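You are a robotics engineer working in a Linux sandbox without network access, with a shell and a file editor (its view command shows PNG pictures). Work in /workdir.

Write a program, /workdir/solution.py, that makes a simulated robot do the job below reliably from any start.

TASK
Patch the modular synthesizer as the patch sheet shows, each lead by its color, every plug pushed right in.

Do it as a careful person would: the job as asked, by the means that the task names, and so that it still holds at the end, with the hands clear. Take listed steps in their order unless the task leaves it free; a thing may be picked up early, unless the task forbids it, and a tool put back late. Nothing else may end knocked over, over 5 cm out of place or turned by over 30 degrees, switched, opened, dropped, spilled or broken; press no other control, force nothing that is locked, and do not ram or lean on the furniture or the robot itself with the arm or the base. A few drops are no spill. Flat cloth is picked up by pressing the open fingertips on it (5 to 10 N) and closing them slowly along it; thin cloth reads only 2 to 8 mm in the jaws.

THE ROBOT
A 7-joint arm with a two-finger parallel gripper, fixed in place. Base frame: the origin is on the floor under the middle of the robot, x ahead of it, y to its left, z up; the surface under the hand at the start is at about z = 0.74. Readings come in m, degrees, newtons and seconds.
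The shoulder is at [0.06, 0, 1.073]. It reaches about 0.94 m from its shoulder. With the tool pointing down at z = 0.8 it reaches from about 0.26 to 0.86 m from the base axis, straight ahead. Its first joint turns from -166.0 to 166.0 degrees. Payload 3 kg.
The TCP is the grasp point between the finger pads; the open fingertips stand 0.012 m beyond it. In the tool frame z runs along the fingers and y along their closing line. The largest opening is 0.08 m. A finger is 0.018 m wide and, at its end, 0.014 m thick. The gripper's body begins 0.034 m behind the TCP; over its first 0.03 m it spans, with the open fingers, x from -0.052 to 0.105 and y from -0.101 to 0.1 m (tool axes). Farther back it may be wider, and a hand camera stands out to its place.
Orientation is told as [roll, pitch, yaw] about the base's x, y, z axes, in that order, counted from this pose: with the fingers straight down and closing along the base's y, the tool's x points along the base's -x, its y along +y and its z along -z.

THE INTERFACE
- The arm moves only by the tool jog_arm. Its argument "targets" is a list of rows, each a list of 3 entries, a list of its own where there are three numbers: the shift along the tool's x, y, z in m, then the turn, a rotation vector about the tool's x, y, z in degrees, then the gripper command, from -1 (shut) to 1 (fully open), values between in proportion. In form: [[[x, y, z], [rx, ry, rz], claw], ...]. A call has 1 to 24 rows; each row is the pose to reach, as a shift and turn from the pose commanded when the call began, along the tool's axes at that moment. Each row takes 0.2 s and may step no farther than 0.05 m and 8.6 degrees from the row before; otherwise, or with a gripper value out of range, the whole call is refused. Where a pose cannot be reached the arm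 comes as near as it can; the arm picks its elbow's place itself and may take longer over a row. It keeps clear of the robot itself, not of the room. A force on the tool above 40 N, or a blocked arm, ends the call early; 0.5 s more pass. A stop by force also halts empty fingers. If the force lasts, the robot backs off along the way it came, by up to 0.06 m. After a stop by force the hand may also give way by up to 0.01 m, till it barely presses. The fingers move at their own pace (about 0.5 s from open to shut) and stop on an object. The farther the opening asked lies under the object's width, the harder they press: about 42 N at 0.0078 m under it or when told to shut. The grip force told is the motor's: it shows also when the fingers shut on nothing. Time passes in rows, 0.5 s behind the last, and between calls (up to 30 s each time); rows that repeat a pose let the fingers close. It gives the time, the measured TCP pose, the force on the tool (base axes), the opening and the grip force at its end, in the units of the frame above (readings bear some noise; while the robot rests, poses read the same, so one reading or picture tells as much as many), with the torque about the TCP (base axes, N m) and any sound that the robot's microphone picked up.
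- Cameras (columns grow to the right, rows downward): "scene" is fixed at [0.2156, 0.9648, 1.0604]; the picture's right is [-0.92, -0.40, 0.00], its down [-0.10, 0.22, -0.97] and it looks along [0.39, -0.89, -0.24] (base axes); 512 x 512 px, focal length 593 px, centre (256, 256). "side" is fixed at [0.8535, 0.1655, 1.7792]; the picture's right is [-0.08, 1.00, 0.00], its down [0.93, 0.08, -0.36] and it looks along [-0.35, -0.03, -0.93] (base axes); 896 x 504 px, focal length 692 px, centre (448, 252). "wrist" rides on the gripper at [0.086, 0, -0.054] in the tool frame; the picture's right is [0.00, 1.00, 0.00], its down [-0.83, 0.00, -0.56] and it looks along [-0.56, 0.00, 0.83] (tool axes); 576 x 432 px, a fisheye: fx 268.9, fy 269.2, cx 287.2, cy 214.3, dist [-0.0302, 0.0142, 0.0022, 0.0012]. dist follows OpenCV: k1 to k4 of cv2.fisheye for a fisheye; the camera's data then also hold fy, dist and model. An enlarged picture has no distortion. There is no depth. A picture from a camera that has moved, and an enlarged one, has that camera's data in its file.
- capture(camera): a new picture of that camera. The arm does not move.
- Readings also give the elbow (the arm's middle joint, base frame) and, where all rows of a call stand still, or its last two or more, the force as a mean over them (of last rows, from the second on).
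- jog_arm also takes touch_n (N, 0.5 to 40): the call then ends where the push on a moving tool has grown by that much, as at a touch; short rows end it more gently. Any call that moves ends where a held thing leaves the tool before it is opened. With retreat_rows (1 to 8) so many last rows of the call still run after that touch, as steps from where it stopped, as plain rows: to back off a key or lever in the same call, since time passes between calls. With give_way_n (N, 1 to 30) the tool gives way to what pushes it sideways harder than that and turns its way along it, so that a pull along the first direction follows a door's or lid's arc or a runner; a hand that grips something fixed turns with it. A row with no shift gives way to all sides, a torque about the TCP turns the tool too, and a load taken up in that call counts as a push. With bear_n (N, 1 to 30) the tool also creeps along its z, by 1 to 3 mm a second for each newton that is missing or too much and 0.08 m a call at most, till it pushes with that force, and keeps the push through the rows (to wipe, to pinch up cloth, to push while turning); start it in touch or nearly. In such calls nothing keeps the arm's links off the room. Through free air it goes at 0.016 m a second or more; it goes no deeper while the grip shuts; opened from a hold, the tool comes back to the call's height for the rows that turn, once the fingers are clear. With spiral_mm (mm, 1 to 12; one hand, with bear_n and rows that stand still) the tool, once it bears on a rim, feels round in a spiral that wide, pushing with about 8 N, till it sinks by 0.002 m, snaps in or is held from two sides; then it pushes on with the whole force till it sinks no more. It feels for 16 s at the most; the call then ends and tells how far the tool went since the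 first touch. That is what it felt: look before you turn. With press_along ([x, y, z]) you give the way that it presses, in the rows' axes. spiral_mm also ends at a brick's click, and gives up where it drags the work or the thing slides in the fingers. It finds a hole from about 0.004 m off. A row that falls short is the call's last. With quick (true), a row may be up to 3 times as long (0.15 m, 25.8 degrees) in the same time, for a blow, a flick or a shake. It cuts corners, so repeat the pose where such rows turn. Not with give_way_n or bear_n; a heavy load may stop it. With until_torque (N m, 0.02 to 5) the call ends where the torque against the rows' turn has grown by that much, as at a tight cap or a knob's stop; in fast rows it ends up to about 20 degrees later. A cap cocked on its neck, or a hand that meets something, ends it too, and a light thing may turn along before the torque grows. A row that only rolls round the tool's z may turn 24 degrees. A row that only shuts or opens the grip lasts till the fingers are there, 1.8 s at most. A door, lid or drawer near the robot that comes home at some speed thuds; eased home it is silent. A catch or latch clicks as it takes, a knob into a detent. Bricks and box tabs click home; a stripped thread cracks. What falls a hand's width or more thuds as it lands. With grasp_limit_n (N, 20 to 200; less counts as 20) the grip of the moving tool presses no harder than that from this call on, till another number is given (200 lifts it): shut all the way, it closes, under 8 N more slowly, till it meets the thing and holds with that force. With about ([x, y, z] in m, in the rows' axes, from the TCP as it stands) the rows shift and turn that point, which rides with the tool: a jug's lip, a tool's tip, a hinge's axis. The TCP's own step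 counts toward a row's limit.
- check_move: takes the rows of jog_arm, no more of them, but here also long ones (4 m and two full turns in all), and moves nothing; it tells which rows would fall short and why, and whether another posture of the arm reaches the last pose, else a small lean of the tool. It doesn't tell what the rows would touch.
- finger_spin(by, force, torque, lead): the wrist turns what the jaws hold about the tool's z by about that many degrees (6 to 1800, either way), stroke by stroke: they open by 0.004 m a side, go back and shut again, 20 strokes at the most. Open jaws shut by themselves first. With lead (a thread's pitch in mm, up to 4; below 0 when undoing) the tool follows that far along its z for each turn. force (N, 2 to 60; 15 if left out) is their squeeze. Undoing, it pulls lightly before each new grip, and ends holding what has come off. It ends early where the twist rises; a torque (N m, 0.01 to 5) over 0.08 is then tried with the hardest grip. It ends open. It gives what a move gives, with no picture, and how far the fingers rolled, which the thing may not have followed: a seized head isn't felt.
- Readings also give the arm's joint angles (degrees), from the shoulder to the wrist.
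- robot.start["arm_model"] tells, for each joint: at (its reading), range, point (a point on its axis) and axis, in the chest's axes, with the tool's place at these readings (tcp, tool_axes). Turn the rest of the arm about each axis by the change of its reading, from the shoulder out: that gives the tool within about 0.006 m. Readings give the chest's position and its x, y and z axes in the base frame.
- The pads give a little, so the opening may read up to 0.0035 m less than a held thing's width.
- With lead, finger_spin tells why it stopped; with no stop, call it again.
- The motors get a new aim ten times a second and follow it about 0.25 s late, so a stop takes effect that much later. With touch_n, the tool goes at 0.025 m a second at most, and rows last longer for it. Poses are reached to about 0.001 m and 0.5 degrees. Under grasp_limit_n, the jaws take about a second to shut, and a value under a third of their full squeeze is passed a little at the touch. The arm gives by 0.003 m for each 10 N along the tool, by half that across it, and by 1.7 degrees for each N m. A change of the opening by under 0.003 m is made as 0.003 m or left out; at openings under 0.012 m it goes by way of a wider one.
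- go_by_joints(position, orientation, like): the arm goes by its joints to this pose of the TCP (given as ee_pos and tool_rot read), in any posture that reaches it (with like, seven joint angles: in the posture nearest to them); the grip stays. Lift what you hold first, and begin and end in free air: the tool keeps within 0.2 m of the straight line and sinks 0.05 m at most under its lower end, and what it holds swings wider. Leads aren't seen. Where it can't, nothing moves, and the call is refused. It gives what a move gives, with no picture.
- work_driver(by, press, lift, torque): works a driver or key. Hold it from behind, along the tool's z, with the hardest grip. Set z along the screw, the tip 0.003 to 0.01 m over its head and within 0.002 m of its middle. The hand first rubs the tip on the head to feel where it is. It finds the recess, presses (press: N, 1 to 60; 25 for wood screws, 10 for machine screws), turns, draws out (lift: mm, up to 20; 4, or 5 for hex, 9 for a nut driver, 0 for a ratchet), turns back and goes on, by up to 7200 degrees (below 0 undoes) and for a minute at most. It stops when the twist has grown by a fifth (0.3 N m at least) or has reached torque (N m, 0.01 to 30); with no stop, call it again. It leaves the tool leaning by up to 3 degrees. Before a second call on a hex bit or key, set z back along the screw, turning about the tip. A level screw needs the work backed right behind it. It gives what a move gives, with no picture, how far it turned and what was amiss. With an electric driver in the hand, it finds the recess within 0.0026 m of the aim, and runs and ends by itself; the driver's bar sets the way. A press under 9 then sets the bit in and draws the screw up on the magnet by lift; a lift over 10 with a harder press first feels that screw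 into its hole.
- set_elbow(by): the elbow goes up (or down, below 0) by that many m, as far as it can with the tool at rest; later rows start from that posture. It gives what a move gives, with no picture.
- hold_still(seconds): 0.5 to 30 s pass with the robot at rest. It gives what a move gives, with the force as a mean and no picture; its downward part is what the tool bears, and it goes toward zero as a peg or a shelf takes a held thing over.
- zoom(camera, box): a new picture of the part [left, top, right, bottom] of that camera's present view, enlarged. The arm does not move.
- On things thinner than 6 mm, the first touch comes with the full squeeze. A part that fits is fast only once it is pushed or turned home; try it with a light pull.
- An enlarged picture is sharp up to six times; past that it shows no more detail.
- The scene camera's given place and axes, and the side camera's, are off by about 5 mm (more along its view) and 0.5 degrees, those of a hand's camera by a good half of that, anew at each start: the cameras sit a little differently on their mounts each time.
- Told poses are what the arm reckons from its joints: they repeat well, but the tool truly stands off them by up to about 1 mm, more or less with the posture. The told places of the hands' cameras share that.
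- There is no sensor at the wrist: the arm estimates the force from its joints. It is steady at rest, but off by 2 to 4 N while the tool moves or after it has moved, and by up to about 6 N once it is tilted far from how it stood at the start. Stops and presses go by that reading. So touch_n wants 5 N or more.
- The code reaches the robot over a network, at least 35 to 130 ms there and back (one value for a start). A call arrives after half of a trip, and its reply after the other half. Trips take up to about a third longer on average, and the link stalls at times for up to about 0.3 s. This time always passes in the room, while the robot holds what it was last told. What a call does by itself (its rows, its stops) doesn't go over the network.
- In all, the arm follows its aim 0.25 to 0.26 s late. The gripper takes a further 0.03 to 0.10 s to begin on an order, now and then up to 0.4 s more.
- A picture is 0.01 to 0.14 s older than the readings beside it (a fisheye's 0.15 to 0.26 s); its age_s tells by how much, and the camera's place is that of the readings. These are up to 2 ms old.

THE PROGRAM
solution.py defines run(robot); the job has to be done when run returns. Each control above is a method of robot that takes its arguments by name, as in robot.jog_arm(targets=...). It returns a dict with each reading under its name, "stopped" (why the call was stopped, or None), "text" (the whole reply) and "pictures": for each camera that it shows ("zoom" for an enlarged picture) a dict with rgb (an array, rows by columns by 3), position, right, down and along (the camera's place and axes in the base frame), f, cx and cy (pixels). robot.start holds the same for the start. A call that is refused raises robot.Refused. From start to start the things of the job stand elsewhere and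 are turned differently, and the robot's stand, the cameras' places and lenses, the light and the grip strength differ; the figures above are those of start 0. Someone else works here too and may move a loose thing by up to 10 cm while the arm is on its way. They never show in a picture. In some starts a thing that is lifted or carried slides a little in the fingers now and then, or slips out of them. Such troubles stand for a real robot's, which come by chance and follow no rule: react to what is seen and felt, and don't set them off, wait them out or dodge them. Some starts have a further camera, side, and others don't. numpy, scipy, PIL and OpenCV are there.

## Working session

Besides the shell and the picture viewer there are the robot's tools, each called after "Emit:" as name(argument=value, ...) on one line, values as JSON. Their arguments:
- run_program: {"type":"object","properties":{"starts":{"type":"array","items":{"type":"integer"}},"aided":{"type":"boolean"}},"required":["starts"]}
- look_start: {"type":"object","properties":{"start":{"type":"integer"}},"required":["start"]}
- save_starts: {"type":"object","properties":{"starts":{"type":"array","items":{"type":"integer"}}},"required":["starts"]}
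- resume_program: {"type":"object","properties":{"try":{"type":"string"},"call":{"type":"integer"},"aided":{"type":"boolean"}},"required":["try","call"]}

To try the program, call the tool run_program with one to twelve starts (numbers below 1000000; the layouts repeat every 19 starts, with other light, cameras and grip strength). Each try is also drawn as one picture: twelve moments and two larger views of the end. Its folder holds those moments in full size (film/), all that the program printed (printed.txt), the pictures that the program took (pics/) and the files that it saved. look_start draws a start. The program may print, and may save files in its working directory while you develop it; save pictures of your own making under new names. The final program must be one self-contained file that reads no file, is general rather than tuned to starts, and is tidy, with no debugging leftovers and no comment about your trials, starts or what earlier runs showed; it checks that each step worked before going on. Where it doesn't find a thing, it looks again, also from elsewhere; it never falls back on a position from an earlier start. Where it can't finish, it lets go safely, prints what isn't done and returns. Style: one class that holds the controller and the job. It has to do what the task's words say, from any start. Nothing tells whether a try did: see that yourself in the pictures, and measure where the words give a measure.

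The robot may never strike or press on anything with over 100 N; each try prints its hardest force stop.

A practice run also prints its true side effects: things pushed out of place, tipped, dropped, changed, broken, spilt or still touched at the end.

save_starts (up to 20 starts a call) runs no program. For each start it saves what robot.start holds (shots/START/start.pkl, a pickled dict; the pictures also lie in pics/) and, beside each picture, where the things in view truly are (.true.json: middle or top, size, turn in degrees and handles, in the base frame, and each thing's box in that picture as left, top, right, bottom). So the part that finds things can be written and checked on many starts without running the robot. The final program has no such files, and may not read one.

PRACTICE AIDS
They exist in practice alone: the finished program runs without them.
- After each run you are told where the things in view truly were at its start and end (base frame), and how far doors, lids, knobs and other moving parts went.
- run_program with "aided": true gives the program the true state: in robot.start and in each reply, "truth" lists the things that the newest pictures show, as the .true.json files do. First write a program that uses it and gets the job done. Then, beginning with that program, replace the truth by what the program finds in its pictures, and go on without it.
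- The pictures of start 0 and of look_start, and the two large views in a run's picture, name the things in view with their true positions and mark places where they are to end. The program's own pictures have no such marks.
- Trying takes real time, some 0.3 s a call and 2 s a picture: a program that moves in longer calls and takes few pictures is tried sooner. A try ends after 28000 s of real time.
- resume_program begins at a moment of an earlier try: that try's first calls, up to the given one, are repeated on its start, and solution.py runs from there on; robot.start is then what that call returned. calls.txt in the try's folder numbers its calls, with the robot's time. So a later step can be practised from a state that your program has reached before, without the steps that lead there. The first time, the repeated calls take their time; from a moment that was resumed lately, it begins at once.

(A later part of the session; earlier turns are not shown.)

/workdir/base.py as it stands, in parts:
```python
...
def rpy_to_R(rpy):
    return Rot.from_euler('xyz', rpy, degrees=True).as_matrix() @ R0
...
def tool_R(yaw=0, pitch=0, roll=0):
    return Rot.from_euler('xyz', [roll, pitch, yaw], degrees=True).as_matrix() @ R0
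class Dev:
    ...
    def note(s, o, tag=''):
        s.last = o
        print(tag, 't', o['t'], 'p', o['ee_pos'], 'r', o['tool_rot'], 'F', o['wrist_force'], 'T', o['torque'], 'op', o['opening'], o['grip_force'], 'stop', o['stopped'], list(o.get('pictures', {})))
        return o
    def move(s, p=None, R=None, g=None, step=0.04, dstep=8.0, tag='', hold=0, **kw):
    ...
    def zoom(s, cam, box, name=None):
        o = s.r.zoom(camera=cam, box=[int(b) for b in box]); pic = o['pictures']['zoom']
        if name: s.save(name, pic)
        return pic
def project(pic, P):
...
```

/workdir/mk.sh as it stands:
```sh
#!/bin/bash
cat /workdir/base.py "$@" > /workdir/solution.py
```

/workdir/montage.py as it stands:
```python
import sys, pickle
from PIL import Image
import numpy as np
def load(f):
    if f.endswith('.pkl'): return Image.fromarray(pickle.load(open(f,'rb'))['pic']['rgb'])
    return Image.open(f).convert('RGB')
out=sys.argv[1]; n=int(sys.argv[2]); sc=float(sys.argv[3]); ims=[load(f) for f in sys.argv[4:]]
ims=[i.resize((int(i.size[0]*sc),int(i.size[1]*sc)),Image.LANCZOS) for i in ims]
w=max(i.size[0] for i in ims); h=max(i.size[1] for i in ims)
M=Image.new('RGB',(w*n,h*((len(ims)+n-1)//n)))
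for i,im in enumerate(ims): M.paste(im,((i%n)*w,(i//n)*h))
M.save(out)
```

View /workdir/view/plug.png

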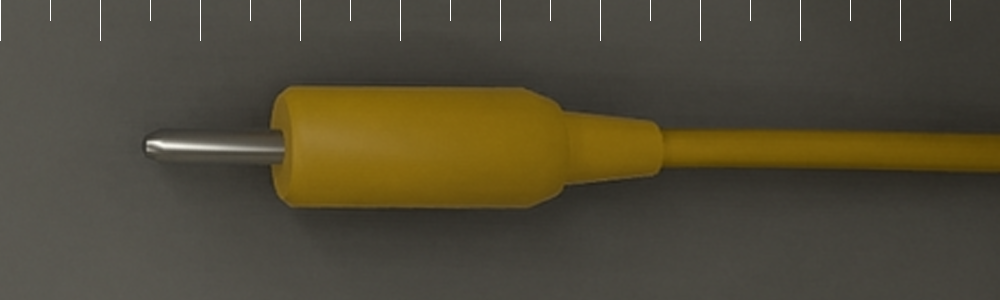

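View /workdir/view/tops.png

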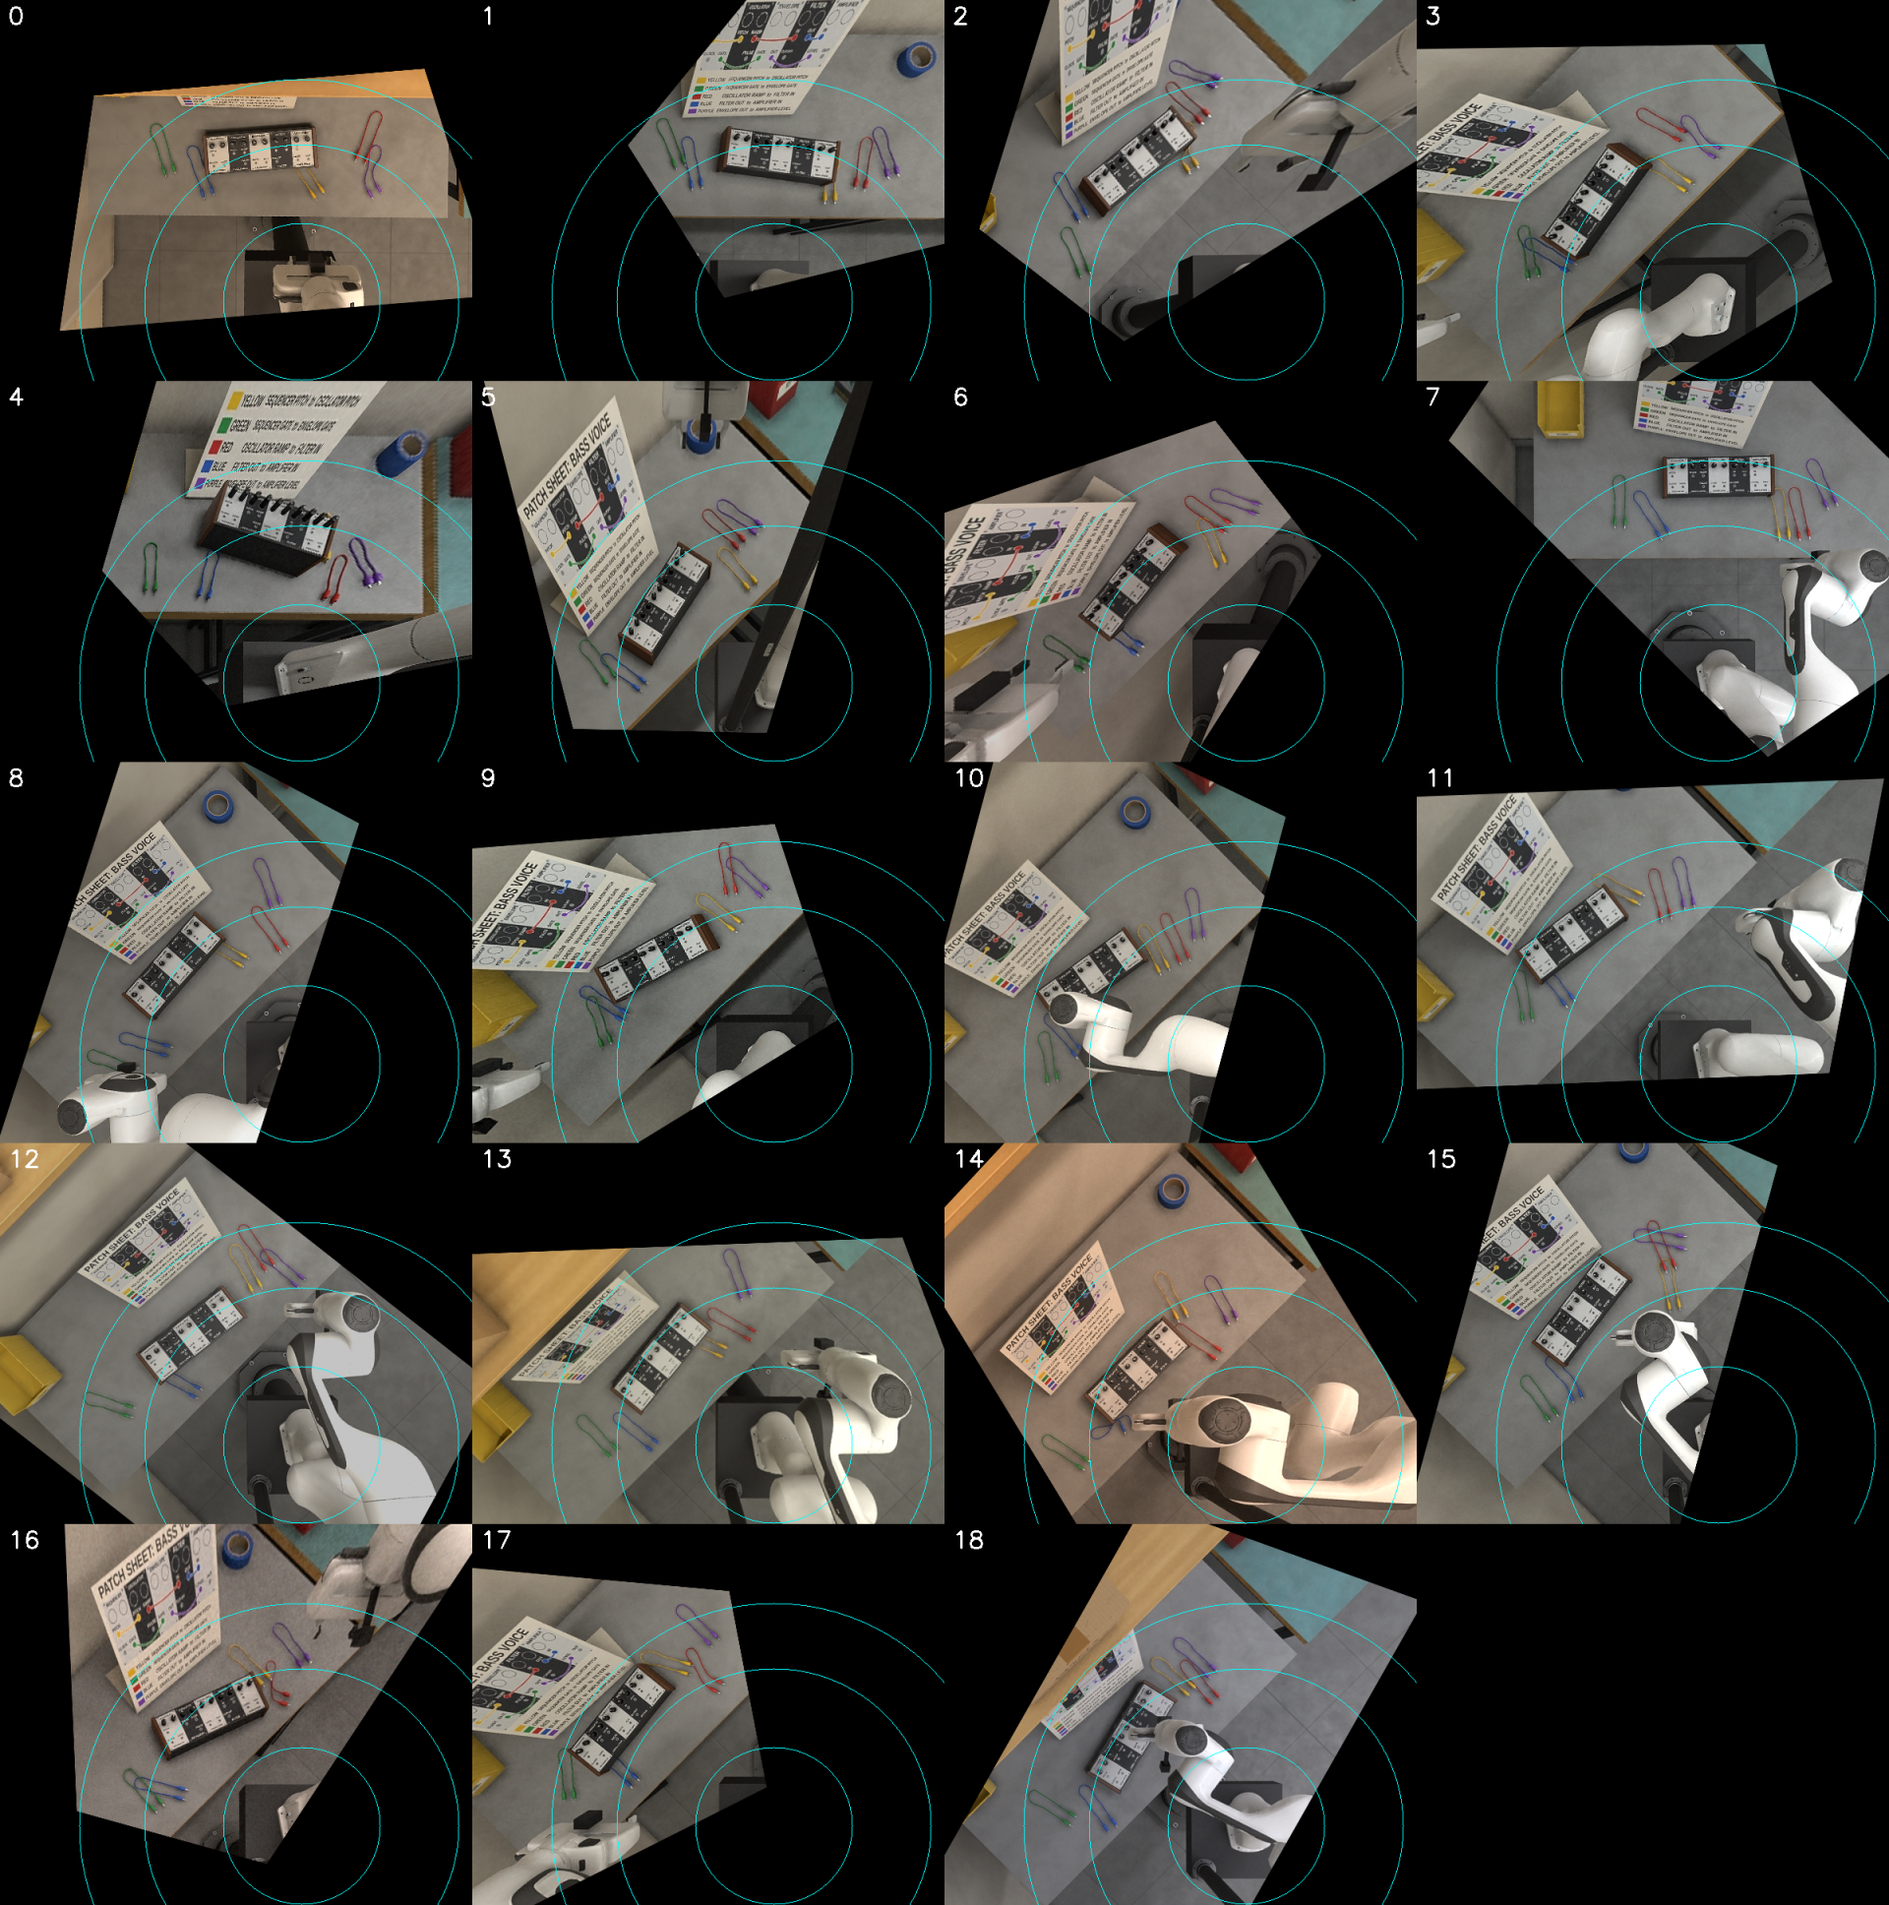

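```bash
cd /workdir; cat > e3.py <<'EOF'
CAM = np.array([0.086, 0, -0.054]); ALONG = np.array([-0.56, 0, 0.83])
def zoom_at(d, cam, P, half, name):
    pic = d.pics[cam]; c = project(pic, P); H, W = pic['rgb'].shape[:2]
    c = np.clip(c, half, [W - half, H - half])
    return d.zoom(cam, [c[0]-half, c[1]-half, c[0]+half, c[1]+half], name)
def truth(o, col):
    for t in o.get('truth', []):
        if t['name'].startswith(col) or 'synth' in t['name']: print('   ', t['name'], t['centre'], t.get('yaw'), t.get('tilt'))
def run(robot):
    d = Dev(robot); d.pics = robot.start['pictures']
    yaw = 34; a = np.radians(yaw); u = np.array([np.cos(a), np.sin(a), 0])
    plug = np.array([0.415, -0.041, 0.7467])
    cc = plug + 0.0055 * u
    tcp = cc + 0.0021 * u + [0, 0, 0.0098]
    R = tool_R(yaw, 45)
    d.move(tcp + [0, 0, 0.10], R, g=-0.3)
    d.move(tcp + [0, 0, 0.02], R); d.move(tcp, R, step=0.005, touch_n=8, hold=2)
    d.r.hold_still(seconds=0.5)
    d.zoom('wrist', [207, 220, 367, 380], 'a0')
    d.move(g=-1, hold=4); d.r.hold_still(seconds=0.5)
    d.zoom('wrist', [207, 220, 367, 380], 'a1')
    zoom_at(d, 'scene', tcp, 60, 'a2')
    d.move(tcp + [0, 0, 0.03], step=0.01); d.r.hold_still(seconds=0.5)
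    d.zoom('wrist', [207, 220, 367, 380], 'a3')
    d.move(tcp + [-0.03, -0.02, 0.10], tool_R(yaw, 0), step=0.02); d.r.hold_still(seconds=0.5)
    zoom_at(d, 'scene', tcp, 100, 'a4')
    d.move([0.45, 0.1, 0.88], tool_R(5, -45), step=0.02); d.r.hold_still(seconds=0.5)
    d.zoom('wrist', [207, 220, 367, 380], 'a5')
    zoom_at(d, 'scene', d.p, 120, 'a6')
    truth(d.r.capture(camera='side'), 'yellow')
    d.move([0.55, 0.22, 0.86], tool_R(5, -45), step=0.02); d.r.hold_still(seconds=0.5)
    d.zoom('wrist', [207, 220, 367, 380], 'a7')
    zoom_at(d, 'scene', d.p, 120, 'a8')
    truth(d.r.capture(camera='side'), 'yellow')
EOF
./mk.sh e3.py
```

```text
(no output)
```

Emit:
run_program(starts=[0], aided=true)

```text
start 0: the program ran to its end; ended at 24 s after 25 calls; force stops 0; side effects: synth yellow lead a is still touched; picture: runs/004_start0/film.png
truly, at the start (base frame, m): yellow patch lead middle [0.513, 0.003, 0.743]; yellow patch plug middle [0.415, -0.041, 0.746], turned -56.0 degrees; yellow patch plug middle [0.436, -0.072, 0.746], turned -56.0 degrees; green patch lead middle [0.605, 0.535, 0.743]; green patch plug middle [0.498, 0.52, 0.746], turned -72.0 degrees; green patch plug middle [0.51, 0.484, 0.746], turned -72.0 degrees; red patch lead middle [0.657, -0.258, 0.743]; red patch plug middle [0.563, -0.205, 0.746], turned -109.0 degrees; red patch plug middle [0.55, -0.24, 0.746], turned -109.0 degrees; blue patch lead middle [0.521, 0.394, 0.743]; blue patch plug middle [0.415, 0.375, 0.746], turned -70.0 degrees; blue patch plug middle [0.428, 0.34, 0.746], turned -70.0 degrees; purple patch lead middle [0.529, -0.263, 0.743]; purple patch plug middle [0.42, -0.254, 0.746], turned -60.0 degrees; purple patch plug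 middle [0.439, -0.287, 0.746], turned -60.0 degrees; modular synthesizer middle [0.587, 0.159, 0.77], turned -85.0 degrees
truly, at the end (base frame, m): yellow patch lead middle [0.534, 0.138, 0.79]; yellow patch plug middle [0.559, 0.221, 0.853], turned -84.0 degrees; yellow patch plug middle [0.509, -0.021, 0.746], turned -8.0 degrees; green patch lead middle [0.605, 0.535, 0.743]; green patch plug middle [0.498, 0.52, 0.746], turned -72.0 degrees; green patch plug middle [0.51, 0.484, 0.746], turned -72.0 degrees; red patch lead middle [0.657, -0.258, 0.743]; red patch plug middle [0.563, -0.205, 0.746], turned -109.0 degrees; red patch plug middle [0.55, -0.24, 0.746], turned -109.0 degrees; blue patch lead middle [0.521, 0.394, 0.743]; blue patch plug middle [0.415, 0.375, 0.746], turned -70.0 degrees; blue patch plug middle [0.428, 0.34, 0.746], turned -70.0 degrees; purple patch lead middle [0.529, -0.263, 0.743]; purple patch plug middle [0.42, -0.254, 0.746], turned -60.0 degrees; purple patch plug middle [0.439, -0.287, 0.746], turned -60.0 degrees; modular synthesizer middle [0.587, 0.159, 0.77], turned -85.0 degrees
 t 2.0 p [0.4211, -0.0363, 0.8562] r [0.0, 45.1, 34.2] F [1.6, 1.6, 1.5] T [-0.02, -0.13, -0.2] op 0.0283 0.1 stop None []
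 t 2.9 p [0.4217, -0.0366, 0.776] r [-0.2, 45.1, 34.0] F [1.0, 1.0, 2.1] T [0.0, -0.07, -0.09] op 0.0283 0.1 stop None []
 t 4.9 p [0.4207, -0.0368, 0.7566] r [-0.2, 44.9, 34.0] F [1.7, 0.3, 1.9] T [0.11, -0.02, -0.12] op 0.0283 0.1 stop None []
 t 7.8 p [0.4207, -0.0368, 0.7566] r [-0.2, 44.9, 34.0] F [1.6, 0.3, 1.9] T [0.12, -0.02, -0.11] op 0.0106 42.4 stop None []
 t 10.3 p [0.4226, -0.0357, 0.7863] r [-0.2, 44.8, 34.1] F [6.3, 3.4, 0.0] T [0.14, -0.04, -0.27] op 0.0106 42.5 stop None []
 t 13.4 p [0.3911, -0.0566, 0.8549] r [-0.4, 0.5, 34.1] F [3.7, 1.1, -3.5] T [0.17, 0.07, -0.01] op 0.0106 41.9 stop None []
 t 19.4 p [0.4503, 0.0997, 0.878] r [0.3, -44.6, 4.8] F [1.6, -4.7, -4.3] T [0.24, 0.35, 0.41] op 0.0106 41.8 stop None []
    yellow patch lead [0.504, 0.027, 0.788] None None
    yellow patch plug [0.46, 0.101, 0.871] -84.0 11
    yellow patch plug [0.436, -0.073, 0.746] -56.0 90
    modular synthesizer [0.587, 0.159, 0.77] -85.0 0
 t 22.9 p [0.5494, 0.2205, 0.8591] r [0.0, -45.1, 5.0] F [-1.2, -0.3, 1.0] T [0.05, 0.14, 0.35] op 0.0106 42.0 stop None []
    yellow patch lead [0.534, 0.138, 0.79] None None
    yellow patch plug [0.559, 0.221, 0.853] -84.0 11
    yellow patch plug [0.509, -0.021, 0.746] -8.0 90
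    modular synthesizer [0.587, 0.159, 0.77] -85.0 0
```

```bash
cd /workdir; python3 montage.py view/m.png 3 0.9 runs/004_start0/a*.pkl
```

```text
(no output)
```

View /workdir/view/m.png

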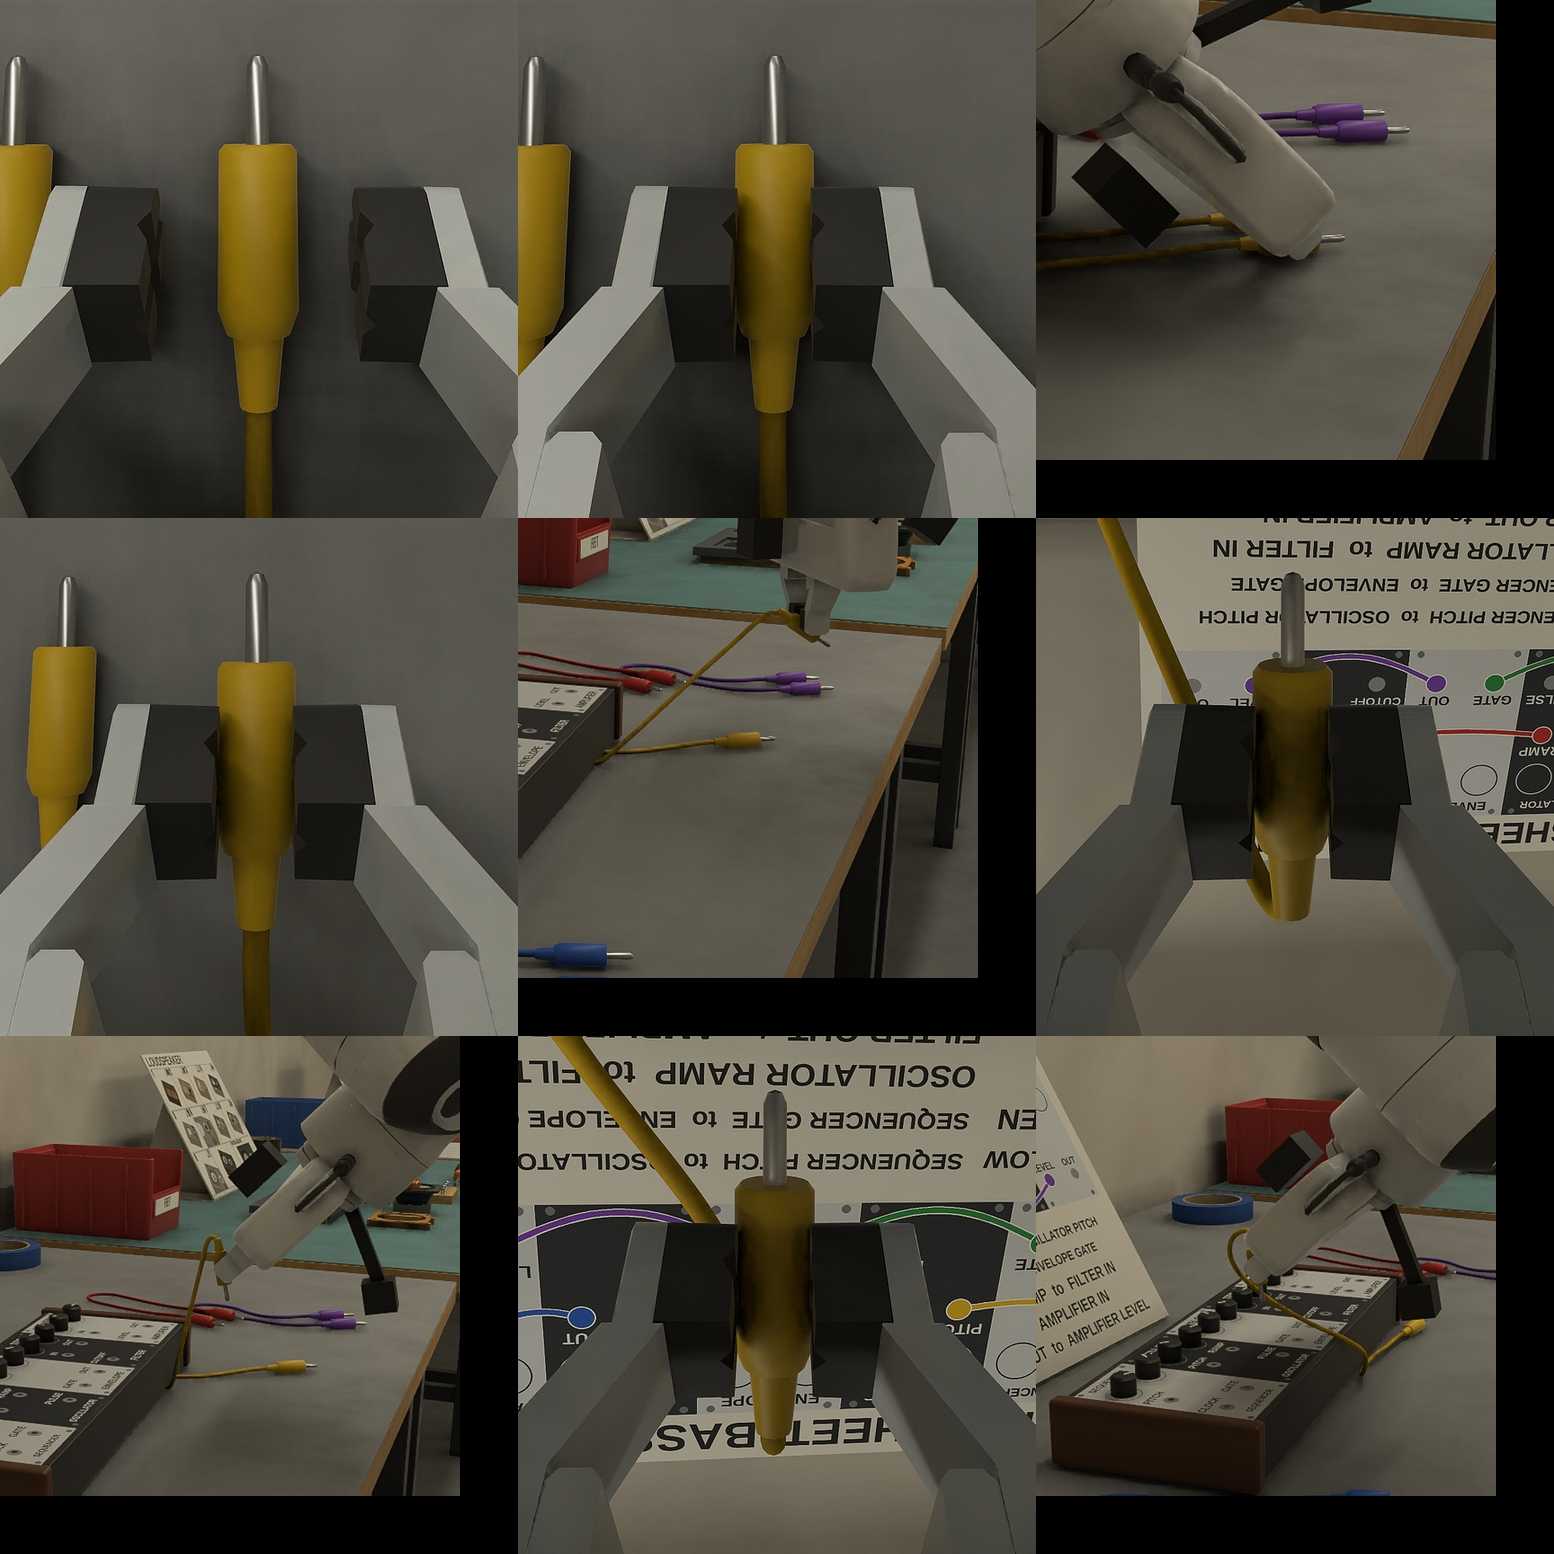

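View /workdir/runs/004_start0/film.png

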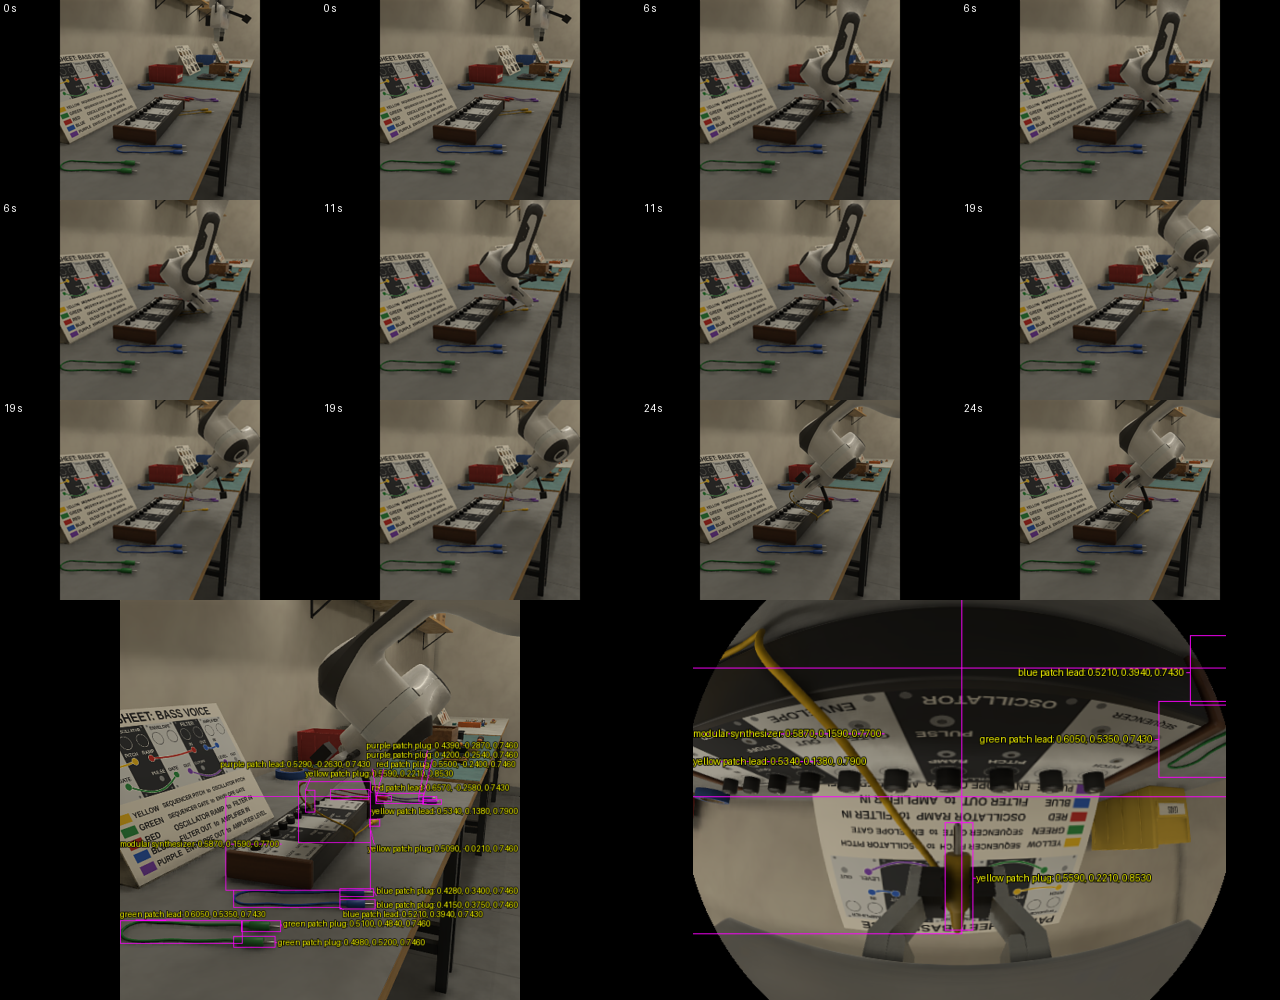

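```bash
cd /workdir; cat > t2.py <<'EOF'
import json,pickle,numpy as np
for i in range(19):
    T={}
    for c in ('side','scene','wrist'):
        for t in json.load(open(f'shots/{i}/pics/000_{c}.true.json'))['things']:
            T[(t['name'],tuple(t['centre']))]=t
    S=[t for t in T.values() if 'synth' in t['name']]
    if not S: print(i,'none'); continue
    S=S[0]; a=np.radians(S['yaw']+90); u=np.array([np.cos(a),np.sin(a)]); v=np.array([-u[1],u[0]]); C=np.array(S['centre'][:2])
    s=f"{i} r={np.linalg.norm(C):.2f} rel={S['yaw']+90-np.degrees(np.arctan2(C[1],C[0])):.0f} z={S['foot_top_z']} "
    for t in T.values():
        if t['name'][:3] in('yel','blu','red') :
            if 'lead' in t['name']:
                K=(np.array(t['corners'])[:,:2]-C)@np.stack([u,v],1)
                ins=[k for k in K if abs(k[0])<0.074 and abs(k[1])<0.205]
                if ins: s+=f" {t['name'][:3]}:{np.round(np.array(ins)*1000).astype(int).tolist()} top{t['top_z']}"
            else:
                k=(np.array(t['centre'][:2])-C)@np.stack([u,v],1)
                dd=np.linalg.norm(np.maximum(np.abs(k)-[0.074,0.205],0))
                if dd<0.06: s+=f" [{t['name'][:3]} plug d={dd*1000:.0f} {np.round(k*1000)} {t['yaw']-S['yaw']:.0f}]"
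    print(s)
EOF
python3 t2.py
```

```text
0 r=0.61 rel=-10 z=[0.74, 0.801]  yel:[[-21, -124], [-39, -101]] top0.746
1 none
2 r=0.66 rel=-3 z=[0.74, 0.8]  [blu plug d=38 [-16. 243.] -10]
3 r=0.56 rel=12 z=[0.74, 0.8]  yel:[[-46, -189]] top0.746 [blu plug d=49 [-33. 254.] 4]
4 r=0.57 rel=-36 z=[0.74, 0.8]  [yel plug d=46 [  24. -251.] 9] blu:[[-70, 145], [-68, 117]] top0.746
5 r=0.50 rel=1 z=[0.74, 0.8] 
6 r=0.58 rel=6 z=[0.74, 0.8] 
7 none
8 r=0.61 rel=-4 z=[0.74, 0.801]  yel:[[6, -163], [-2, -132]] top0.746
9 r=0.58 rel=-17 z=[0.74, 0.8]  [blu plug d=43 [-112.  226.] 29]
10 r=0.67 rel=-24 z=[0.74, 0.8]  [yel plug d=48 [-121. -212.] -9]
11 none
12 none
13 none
14 r=0.50 rel=-12 z=[0.74, 0.8]  [yel plug d=51 [  40. -256.] -18] [blu plug d=44 [-118.  185.] -23] [blu plug d=59 [-133.  150.] -23]
15 r=0.72 rel=7 z=[0.74, 0.8] 
16 r=0.54 rel=-17 z=[0.74, 0.8]  [yel plug d=41 [  51. -246.] 19]
17 r=0.70 rel=-3 z=[0.74, 0.801]  blu:[[16, 148], [16, 176]] top0.746
18 r=0.57 rel=6 z=[0.74, 0.8]  [yel plug d=50 [ -94. -251.] -9]
```

```bash
cd /workdir; cat > e4.py <<'EOF'
def zoom_at(d, cam, P, half, name):
    pic = d.pics[cam]; c = project(pic, P); H, W = pic['rgb'].shape[:2]
    c = np.clip(c, half, [W - half, H - half])
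    return d.zoom(cam, [c[0]-half, c[1]-half, c[0]+half, c[1]+half], name)
def truth(o, col):
    for t in o.get('truth', []):
        if t['name'].startswith(col) or 'synth' in t['name']: print('   ', t['name'], t['centre'], t.get('yaw'), t.get('tilt'))
def run(robot):
    d = Dev(robot); d.pics = robot.start['pictures']
    yaw = 30; a = np.radians(yaw); u = np.array([np.cos(a), np.sin(a), 0])
    plug = np.array([0.42, -0.254, 0.7467])
    cc = plug + 0.0055 * u
    tcp = cc + 0.0021 * u + [0, 0, 0.0098]
    R = tool_R(yaw, 45)
    d.move(tcp + [0, 0, 0.10], R, g=-0.35)
    d.move(tcp + [0, 0, 0.02], R); d.move(tcp, R, step=0.005, touch_n=8, hold=2)
    o = d.move(g=-1, hold=4); d.r.hold_still(seconds=0.5)
    Rg = rpy_to_R(o['tool_rot']); tip = Rg.T @ (plug - 0.0255 * u - o['ee_pos']); ax = Rg.T @ -u
    print('tip', tip, 'ax', ax)
    d.zoom('wrist', [227, 225, 347, 345], 'a0')
    d.move(tcp + [-0.03, 0, 0.10], step=0.02)
    d.move([0.40, -0.05, 0.88], tool_R(5, -45), step=0.02); d.r.hold_still(seconds=0.5)
    d.zoom('wrist', [227, 225, 347, 345], 'a1')
    C = np.array([0.587, 0.159, 0.7873]); a = np.radians(5); u = np.array([np.cos(a), np.sin(a), 0]); v = np.array([-u[1], u[0], 0])
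    J = C - 0.0005 * u - 0.09426 * v
    R = tool_R(5, -45)
    P = J - R @ tip
    d.move(P + [0, 0, 0.04], R, step=0.02)
    d.move(P + [0, 0, 0.004], R, step=0.01, hold=3); d.note(d.r.hold_still(seconds=0.5))
    d.zoom('wrist', [227, 205, 347, 325], 'a2')
    zoom_at(d, 'scene', J, 43, 'a3')
    truth(d.r.capture(camera='side'), 'purple')
    for k in range(14):
        o = d.move(P + [0, 0, 0.002 - 0.002 * k], R, step=0.001, hold=3, tag=f'{k}')
        print('   depth', np.round((J - (o['ee_pos'] + rpy_to_R(o['tool_rot']) @ tip)) * 1000, 1), [l for l in o['text'].split('\n') if 'sound' in l or 'hear' in l or 'click' in l])
        if o['wrist_force'][2] > 28: break
    print(o['text'])
    d.zoom('wrist', [227, 205, 347, 325], 'a4')
    zoom_at(d, 'scene', J, 43, 'a5')
    truth(d.r.capture(camera='side'), 'purple')
    d.move(P + [0, 0, -0.014], R, step=0.001, hold=3)
    d.move(g=-0.45, hold=4)
    d.move(d.p + [-0.03, 0, 0.03], step=0.01); d.r.hold_still(seconds=0.5)
    d.zoom('wrist', [187, 165, 387, 365], 'a6')
    d.move(d.p + [-0.05, 0, 0.1]); d.r.hold_still(seconds=0.5)
    zoom_at(d, 'scene', J, 100, 'a7')
    zoom_at(d, 'side', J, 150, 'a8')
    truth(d.r.capture(camera='side'), 'purple')
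EOF
./mk.sh e4.py
```

```text
(no output)
```

Emit:
run_program(starts=[0], aided=true)

```text
start 0: the program ran to its end; ended at 59 s after 43 calls; force stops 0; side effects: none; picture: runs/005_start0/film.png
truly, at the start (base frame, m): yellow patch lead middle [0.513, 0.003, 0.743]; yellow patch plug middle [0.415, -0.041, 0.746], turned -56.0 degrees; yellow patch plug middle [0.436, -0.072, 0.746], turned -56.0 degrees; green patch lead middle [0.605, 0.535, 0.743]; green patch plug middle [0.498, 0.52, 0.746], turned -72.0 degrees; green patch plug middle [0.51, 0.484, 0.746], turned -72.0 degrees; red patch lead middle [0.657, -0.258, 0.743]; red patch plug middle [0.563, -0.205, 0.746], turned -109.0 degrees; red patch plug middle [0.55, -0.24, 0.746], turned -109.0 degrees; blue patch lead middle [0.521, 0.394, 0.743]; blue patch plug middle [0.415, 0.375, 0.746], turned -70.0 degrees; blue patch plug middle [0.428, 0.34, 0.746], turned -70.0 degrees; purple patch lead middle [0.529, -0.263, 0.743]; purple patch plug middle [0.42, -0.254, 0.746], turned -60.0 degrees; purple patch plug middle [0.439, -0.287, 0.746], turned -60.0 degrees; modular synthesizer middle [0.587, 0.159, 0.77], turned -85.0 degrees
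truly, at the end (base frame, m): yellow patch lead middle [0.513, 0.003, 0.743]; yellow patch plug middle [0.415, -0.041, 0.746], turned -56.0 degrees; yellow patch plug middle [0.436, -0.072, 0.746], turned -56.0 degrees; green patch lead middle [0.605, 0.535, 0.743]; green patch plug middle [0.498, 0.52, 0.746], turned -72.0 degrees; green patch plug middle [0.51, 0.484, 0.746], turned -72.0 degrees; red patch lead middle [0.657, -0.258, 0.743]; red patch plug middle [0.563, -0.205, 0.746], turned -109.0 degrees; red patch plug middle [0.55, -0.24, 0.746], turned -109.0 degrees; blue patch lead middle [0.521, 0.394, 0.743]; blue patch plug middle [0.415, 0.375, 0.746], turned -70.0 degrees; blue patch plug middle [0.428, 0.34, 0.746], turned -70.0 degrees; purple patch lead middle [0.612, -0.029, 0.81]; purple patch plug middle [0.595, 0.065, 0.798], turned -85.0 degrees; purple patch plug middle [0.512, -0.083, 0.749], turned -48.0 degrees; modular synthesizer middle [0.587, 0.159, 0.77], turned -85.0 degrees
.6 0.1 8.5] []
7 t 37.0 p [0.5838, 0.064, 0.8102] r [-0.2, -45.0, 4.9] F [-1.8, -1.8, 6.9] T [0.16, 0.13, 0.41] op 0.0106 41.6 stop None []
   depth [0.7 0.3 9.8] []
8 t 38.7 p [0.5837, 0.064, 0.8095] r [-0.2, -45.1, 4.9] F [-1.9, -1.8, 9.9] T [0.14, 0.09, 0.44] op 0.0106 42.1 stop None []
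   depth [ 0.7  0.3 10.5] []
9 t 40.5 p [0.5837, 0.064, 0.8083] r [-0.1, -45.3, 4.9] F [-0.4, -1.6, 13.4] T [0.15, 0.07, 0.46] op 0.0106 42.1 stop None []
   depth [ 0.6  0.3 11.6] []
10 t 42.3 p [0.5836, 0.0639, 0.8077] r [0.0, -45.5, 4.8] F [-1.1, -1.3, 18.4] T [0.17, 0.09, 0.44] op 0.0106 41.8 stop None []
   depth [ 0.6  0.3 12.2] []
11 t 44.1 p [0.5839, 0.0639, 0.8042] r [-0.1, -45.3, 4.8] F [-2.3, -1.7, 15.4] T [0.2, 0.24, 0.36] op 0.0106 41.8 stop None []
   depth [ 0.4  0.4 15.7] ['heard: snap']
12 t 45.8 p [0.5839, 0.0641, 0.8037] r [-0.1, -45.3, 4.8] F [-2.4, -1.8, 20.3] T [0.17, 0.26, 0.4] op 0.0106 42.3 stop None []
   depth [ 0.4  0.2 16.2] []
13 t 47.6 p [0.5839, 0.0641, 0.8036] r [-0.1, -45.4, 4.8] F [-2.6, -1.7, 23.4] T [0.17, 0.23, 0.41] op 0.0106 41.9 stop None []
   depth [ 0.4  0.2 16.3] []
t: 47.6
ee_pos: [0.5839, 0.0641, 0.8036]
tool_rot: [-0.1, -45.4, 4.8]
wrist_force: [-2.6, -1.7, 23.4]
mean force: [-2.63, -1.7, 23.25]
torque: [0.17, 0.23, 0.41]
opening: 0.0106
grip_force: 41.9
joint angles: [-112.8, -41.3, 128.9, 132.9, 159.2, 26.0, -126.2]
elbow: [0.215, 0.203, 1.2762]
joints allow a turn about the tool's z of: [250.0, -140.0]
chest position: [-0.0005, -0.0, 1.0729]
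chest axes: [[1.0, 0.0, 0.0005], [0.0, 1.0, 0.0001], [-0.0005, -0.0001, 1.0]]
    purple patch lead [0.612, -0.03, 0.81] None None
    purple patch plug [0.595, 0.065, 0.798] -85.0 0
    purple patch plug [0.512, -0.083, 0.749] -48.0 72
    modular synthesizer [0.587, 0.159, 0.77] -85.0 0
 t 51.3 p [0.5839, 0.0641, 0.8043] r [-0.2, -44.8, 4.9] F [-0.8, -1.2, -6.0] T [0.17, 0.39, 0.42] op 0.0106 41.7 stop None []
 t 54.1 p [0.5838, 0.064, 0.804] r [-0.1, -44.9, 4.9] F [0.0, -1.1, 1.0] T [0.14, 0.25, 0.38] op 0.0216 0.0 stop None []
 t 55.6 p [0.5548, 0.0641, 0.8357] r [-0.1, -44.9, 4.9] F [1.4, -0.7, -0.5] T [0.16, 0.27, 0.24] op 0.0216 0.1 stop None []
 t 57.9 p [0.5041, 0.0644, 0.9358] r [-0.1, -44.8, 5.1] F [-0.7, -1.2, 0.9] T [0.28, 0.24, 0.36] op 0.0216 0.0 stop None []
    purple patch lead [0.612, -0.029, 0.81] None None
    purple patch plug [0.595, 0.065, 0.798] -85.0 1
    purple patch plug [0.512, -0.083, 0.749] -48.0 72
    modular synthesizer [0.587, 0.159, 0.77] -85.0 0
```

```bash
cd /workdir; cat runs/005_start0/printed.txt | cut -c1-160; python3 montage.py view/m.png 3 0.8 runs/005_start0/a*.pkl
```

```text
 t 2.5 p [0.4261, -0.2505, 0.8566] r [0.1, 45.2, 30.1] F [0.5, 1.1, 0.9] T [0.08, -0.17, -0.15] op 0.0263 0.1 stop None []
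 t 3.5 p [0.4268, -0.2508, 0.7763] r [0.0, 45.3, 30.0] F [2.7, 0.0, 2.4] T [0.11, -0.06, -0.24] op 0.0263 0.1 stop None []
 t 5.4 p [0.4262, -0.2503, 0.7569] r [-0.1, 45.1, 30.0] F [2.0, 0.2, 2.4] T [0.09, -0.05, -0.08] op 0.0263 0.1 stop None []
 t 7.2 p [0.4262, -0.2503, 0.7569] r [-0.1, 45.1, 30.0] F [1.9, 0.2, 2.4] T [0.1, -0.06, -0.08] op 0.0106 42.1 stop None []
tip [ 1.58705979e-02 -5.12771920e-05  3.03764502e-02] ax [0.70587157 0.00123629 0.70833876]
 t 10.1 p [0.3963, -0.2506, 0.8566] r [-0.1, 45.1, 30.0] F [2.1, -0.4, 0.7] T [0.21, -0.01, -0.42] op 0.0106 41.9 stop None []
 t 15.2 p [0.3995, -0.0501, 0.8797] r [-0.2, -45.0, 5.0] F [0.4, -2.5, -0.6] T [0.28, 0.08, 0.35] op 0.0106 42.2 stop None []
 t 19.6 p [0.5843, 0.0637, 0.8596] r [-0.2, -45.0, 4.9] F [-0.9, -1.5, 0.6] T [0.11, 0.18, 0.45] op 0.0106 41.9 stop None []
 t 21.5 p [0.584, 0.0643, 0.8238] r [-0.2, -45.0, 4.9] F [0.2, -0.8, 0.6] T [0.21, 0.33, 0.4] op 0.0106 42.4 stop None []
 t 22.6 p [0.584, 0.0644, 0.8238] r [-0.2, -45.0, 4.9] F [0.1, -0.8, 0.7] T [0.2, 0.34, 0.38] op 0.0106 42.1 stop None []
    purple patch lead [0.609, -0.03, 0.822] None None
    purple patch plug [0.595, 0.065, 0.818] -85.0 0
    purple patch plug [0.511, -0.082, 0.749] -50.0 71
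    modular synthesizer [0.587, 0.159, 0.77] -85.0 0
0 t 24.6 p [0.5841, 0.0644, 0.8217] r [-0.2, -45.0, 4.9] F [-0.2, -1.2, -0.1] T [0.17, 0.23, 0.53] op 0.0106 42.1 stop None []
   depth [ 0.4 -0.1 -1.7] []
1 t 26.3 p [0.584, 0.0645, 0.8197] r [-0.2, -45.0, 4.9] F [-0.1, -1.7, -0.4] T [0.16, 0.14, 0.46] op 0.0106 41.7 stop None []
   depth [ 0.5 -0.2  0.3] []
2 t 28.1 p [0.5842, 0.0643, 0.8178] r [-0.2, -45.0, 4.9] F [0.0, -1.7, -0.5] T [0.15, 0.13, 0.5] op 0.0106 41.3 stop None []
   depth [0.3 0.  2.2] []
3 t 29.9 p [0.5841, 0.064, 0.8158] r [-0.2, -45.0, 4.9] F [-0.8, -2.6, -0.4] T [0.33, 0.03, 0.52] op 0.0106 41.9 stop None []
   depth [0.4 0.3 4.2] []
4 t 31.7 p [0.5838, 0.0642, 0.8148] r [-0.2, -45.0, 4.9] F [0.0, -2.1, 2.1] T [0.3, 0.02, 0.45] op 0.0106 42.0 stop None []
   depth [0.7 0.1 5.2] []
5 t 33.4 p [0.584, 0.0642, 0.8133] r [-0.2, -45.0, 4.9] F [-1.7, -2.3, 5.4] T [0.28, 0.16, 0.44] op 0.0106 41.6 stop None []
   depth [0.5 0.1 6.7] []
6 t 35.2 p [0.5838, 0.0642, 0.8115] r [-0.2, -45.1, 4.9] F [0.0, -1.2, 5.4] T [0.23, 0.14, 0.42] op 0.0106 42.2 stop None []
   depth [0.6 0.1 8.5] []
7 t 37.0 p [0.5838, 0.064, 0.8102] r [-0.2, -45.0, 4.9] F [-1.8, -1.8, 6.9] T [0.16, 0.13, 0.41] op 0.0106 41.6 stop None []
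   depth [0.7 0.3 9.8] []
8 t 38.7 p [0.5837, 0.064, 0.8095] r [-0.2, -45.1, 4.9] F [-1.9, -1.8, 9.9] T [0.14, 0.09, 0.44] op 0.0106 42.1 stop None []
   depth [ 0.7  0.3 10.5] []
9 t 40.5 p [0.5837, 0.064, 0.8083] r [-0.1, -45.3, 4.9] F [-0.4, -1.6, 13.4] T [0.15, 0.07, 0.46] op 0.0106 42.1 stop None []
   depth [ 0.6  0.3 11.6] []
10 t 42.3 p [0.5836, 0.0639, 0.8077] r [0.0, -45.5, 4.8] F [-1.1, -1.3, 18.4] T [0.17, 0.09, 0.44] op 0.0106 41.8 stop None []
   depth [ 0.6  0.3 12.2] []
11 t 44.1 p [0.5839, 0.0639, 0.8042] r [-0.1, -45.3, 4.8] F [-2.3, -1.7, 15.4] T [0.2, 0.24, 0.36] op 0.0106 41.8 stop None []
   depth [ 0.4  0.4 15.7] ['heard: snap']
12 t 45.8 p [0.5839, 0.0641, 0.8037] r [-0.1, -45.3, 4.8] F [-2.4, -1.8, 20.3] T [0.17, 0.26, 0.4] op 0.0106 42.3 stop None []
   depth [ 0.4  0.2 16.2] []
13 t 47.6 p [0.5839, 0.0641, 0.8036] r [-0.1, -45.4, 4.8] F [-2.6, -1.7, 23.4] T [0.17, 0.23, 0.41] op 0.0106 41.9 stop None []
   depth [ 0.4  0.2 16.3] []
t: 47.6
ee_pos: [0.5839, 0.0641, 0.8036]
tool_rot: [-0.1, -45.4, 4.8]
wrist_force: [-2.6, -1.7, 23.4]
mean force: [-2.63, -1.7, 23.25]
torque: [0.17, 0.23, 0.41]
opening: 0.0106
grip_force: 41.9
joint angles: [-112.8, -41.3, 128.9, 132.9, 159.2, 26.0, -126.2]
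elbow: [0.215, 0.203, 1.2762]
joints allow a turn about the tool's z of: [250.0, -140.0]
chest position: [-0.0005, -0.0, 1.0729]
chest axes: [[1.0, 0.0, 0.0005], [0.0, 1.0, 0.0001], [-0.0005, -0.0001, 1.0]]
    purple patch lead [0.612, -0.03, 0.81] None None
    purple patch plug [0.595, 0.065, 0.798] -85.0 0
    purple patch plug [0.512, -0.083, 0.749] -48.0 72
    modular synthesizer [0.587, 0.159, 0.77] -85.0 0
 t 51.3 p [0.5839, 0.0641, 0.8043] r [-0.2, -44.8, 4.9] F [-0.8, -1.2, -6.0] T [0.17, 0.39, 0.42] op 0.0106 41.7 stop None []
 t 54.1 p [0.5838, 0.064, 0.804] r [-0.1, -44.9, 4.9] F [0.0, -1.1, 1.0] T [0.14, 0.25, 0.38] op 0.0216 0.0 stop None []
 t 55.6 p [0.5548, 0.0641, 0.8357] r [-0.1, -44.9, 4.9] F [1.4, -0.7, -0.5] T [0.16, 0.27, 0.24] op 0.0216 0.1 stop None []
 t 57.9 p [0.5041, 0.0644, 0.9358] r [-0.1, -44.8, 5.1] F [-0.7, -1.2, 0.9] T [0.28, 0.24, 0.36] op 0.0216 0.0 stop None []
    purple patch lead [0.612, -0.029, 0.81] None None
    purple patch plug [0.595, 0.065, 0.798] -85.0 1
    purple patch plug [0.512, -0.083, 0.749] -48.0 72
    modular synthesizer [0.587, 0.159, 0.77] -85.0 0
```

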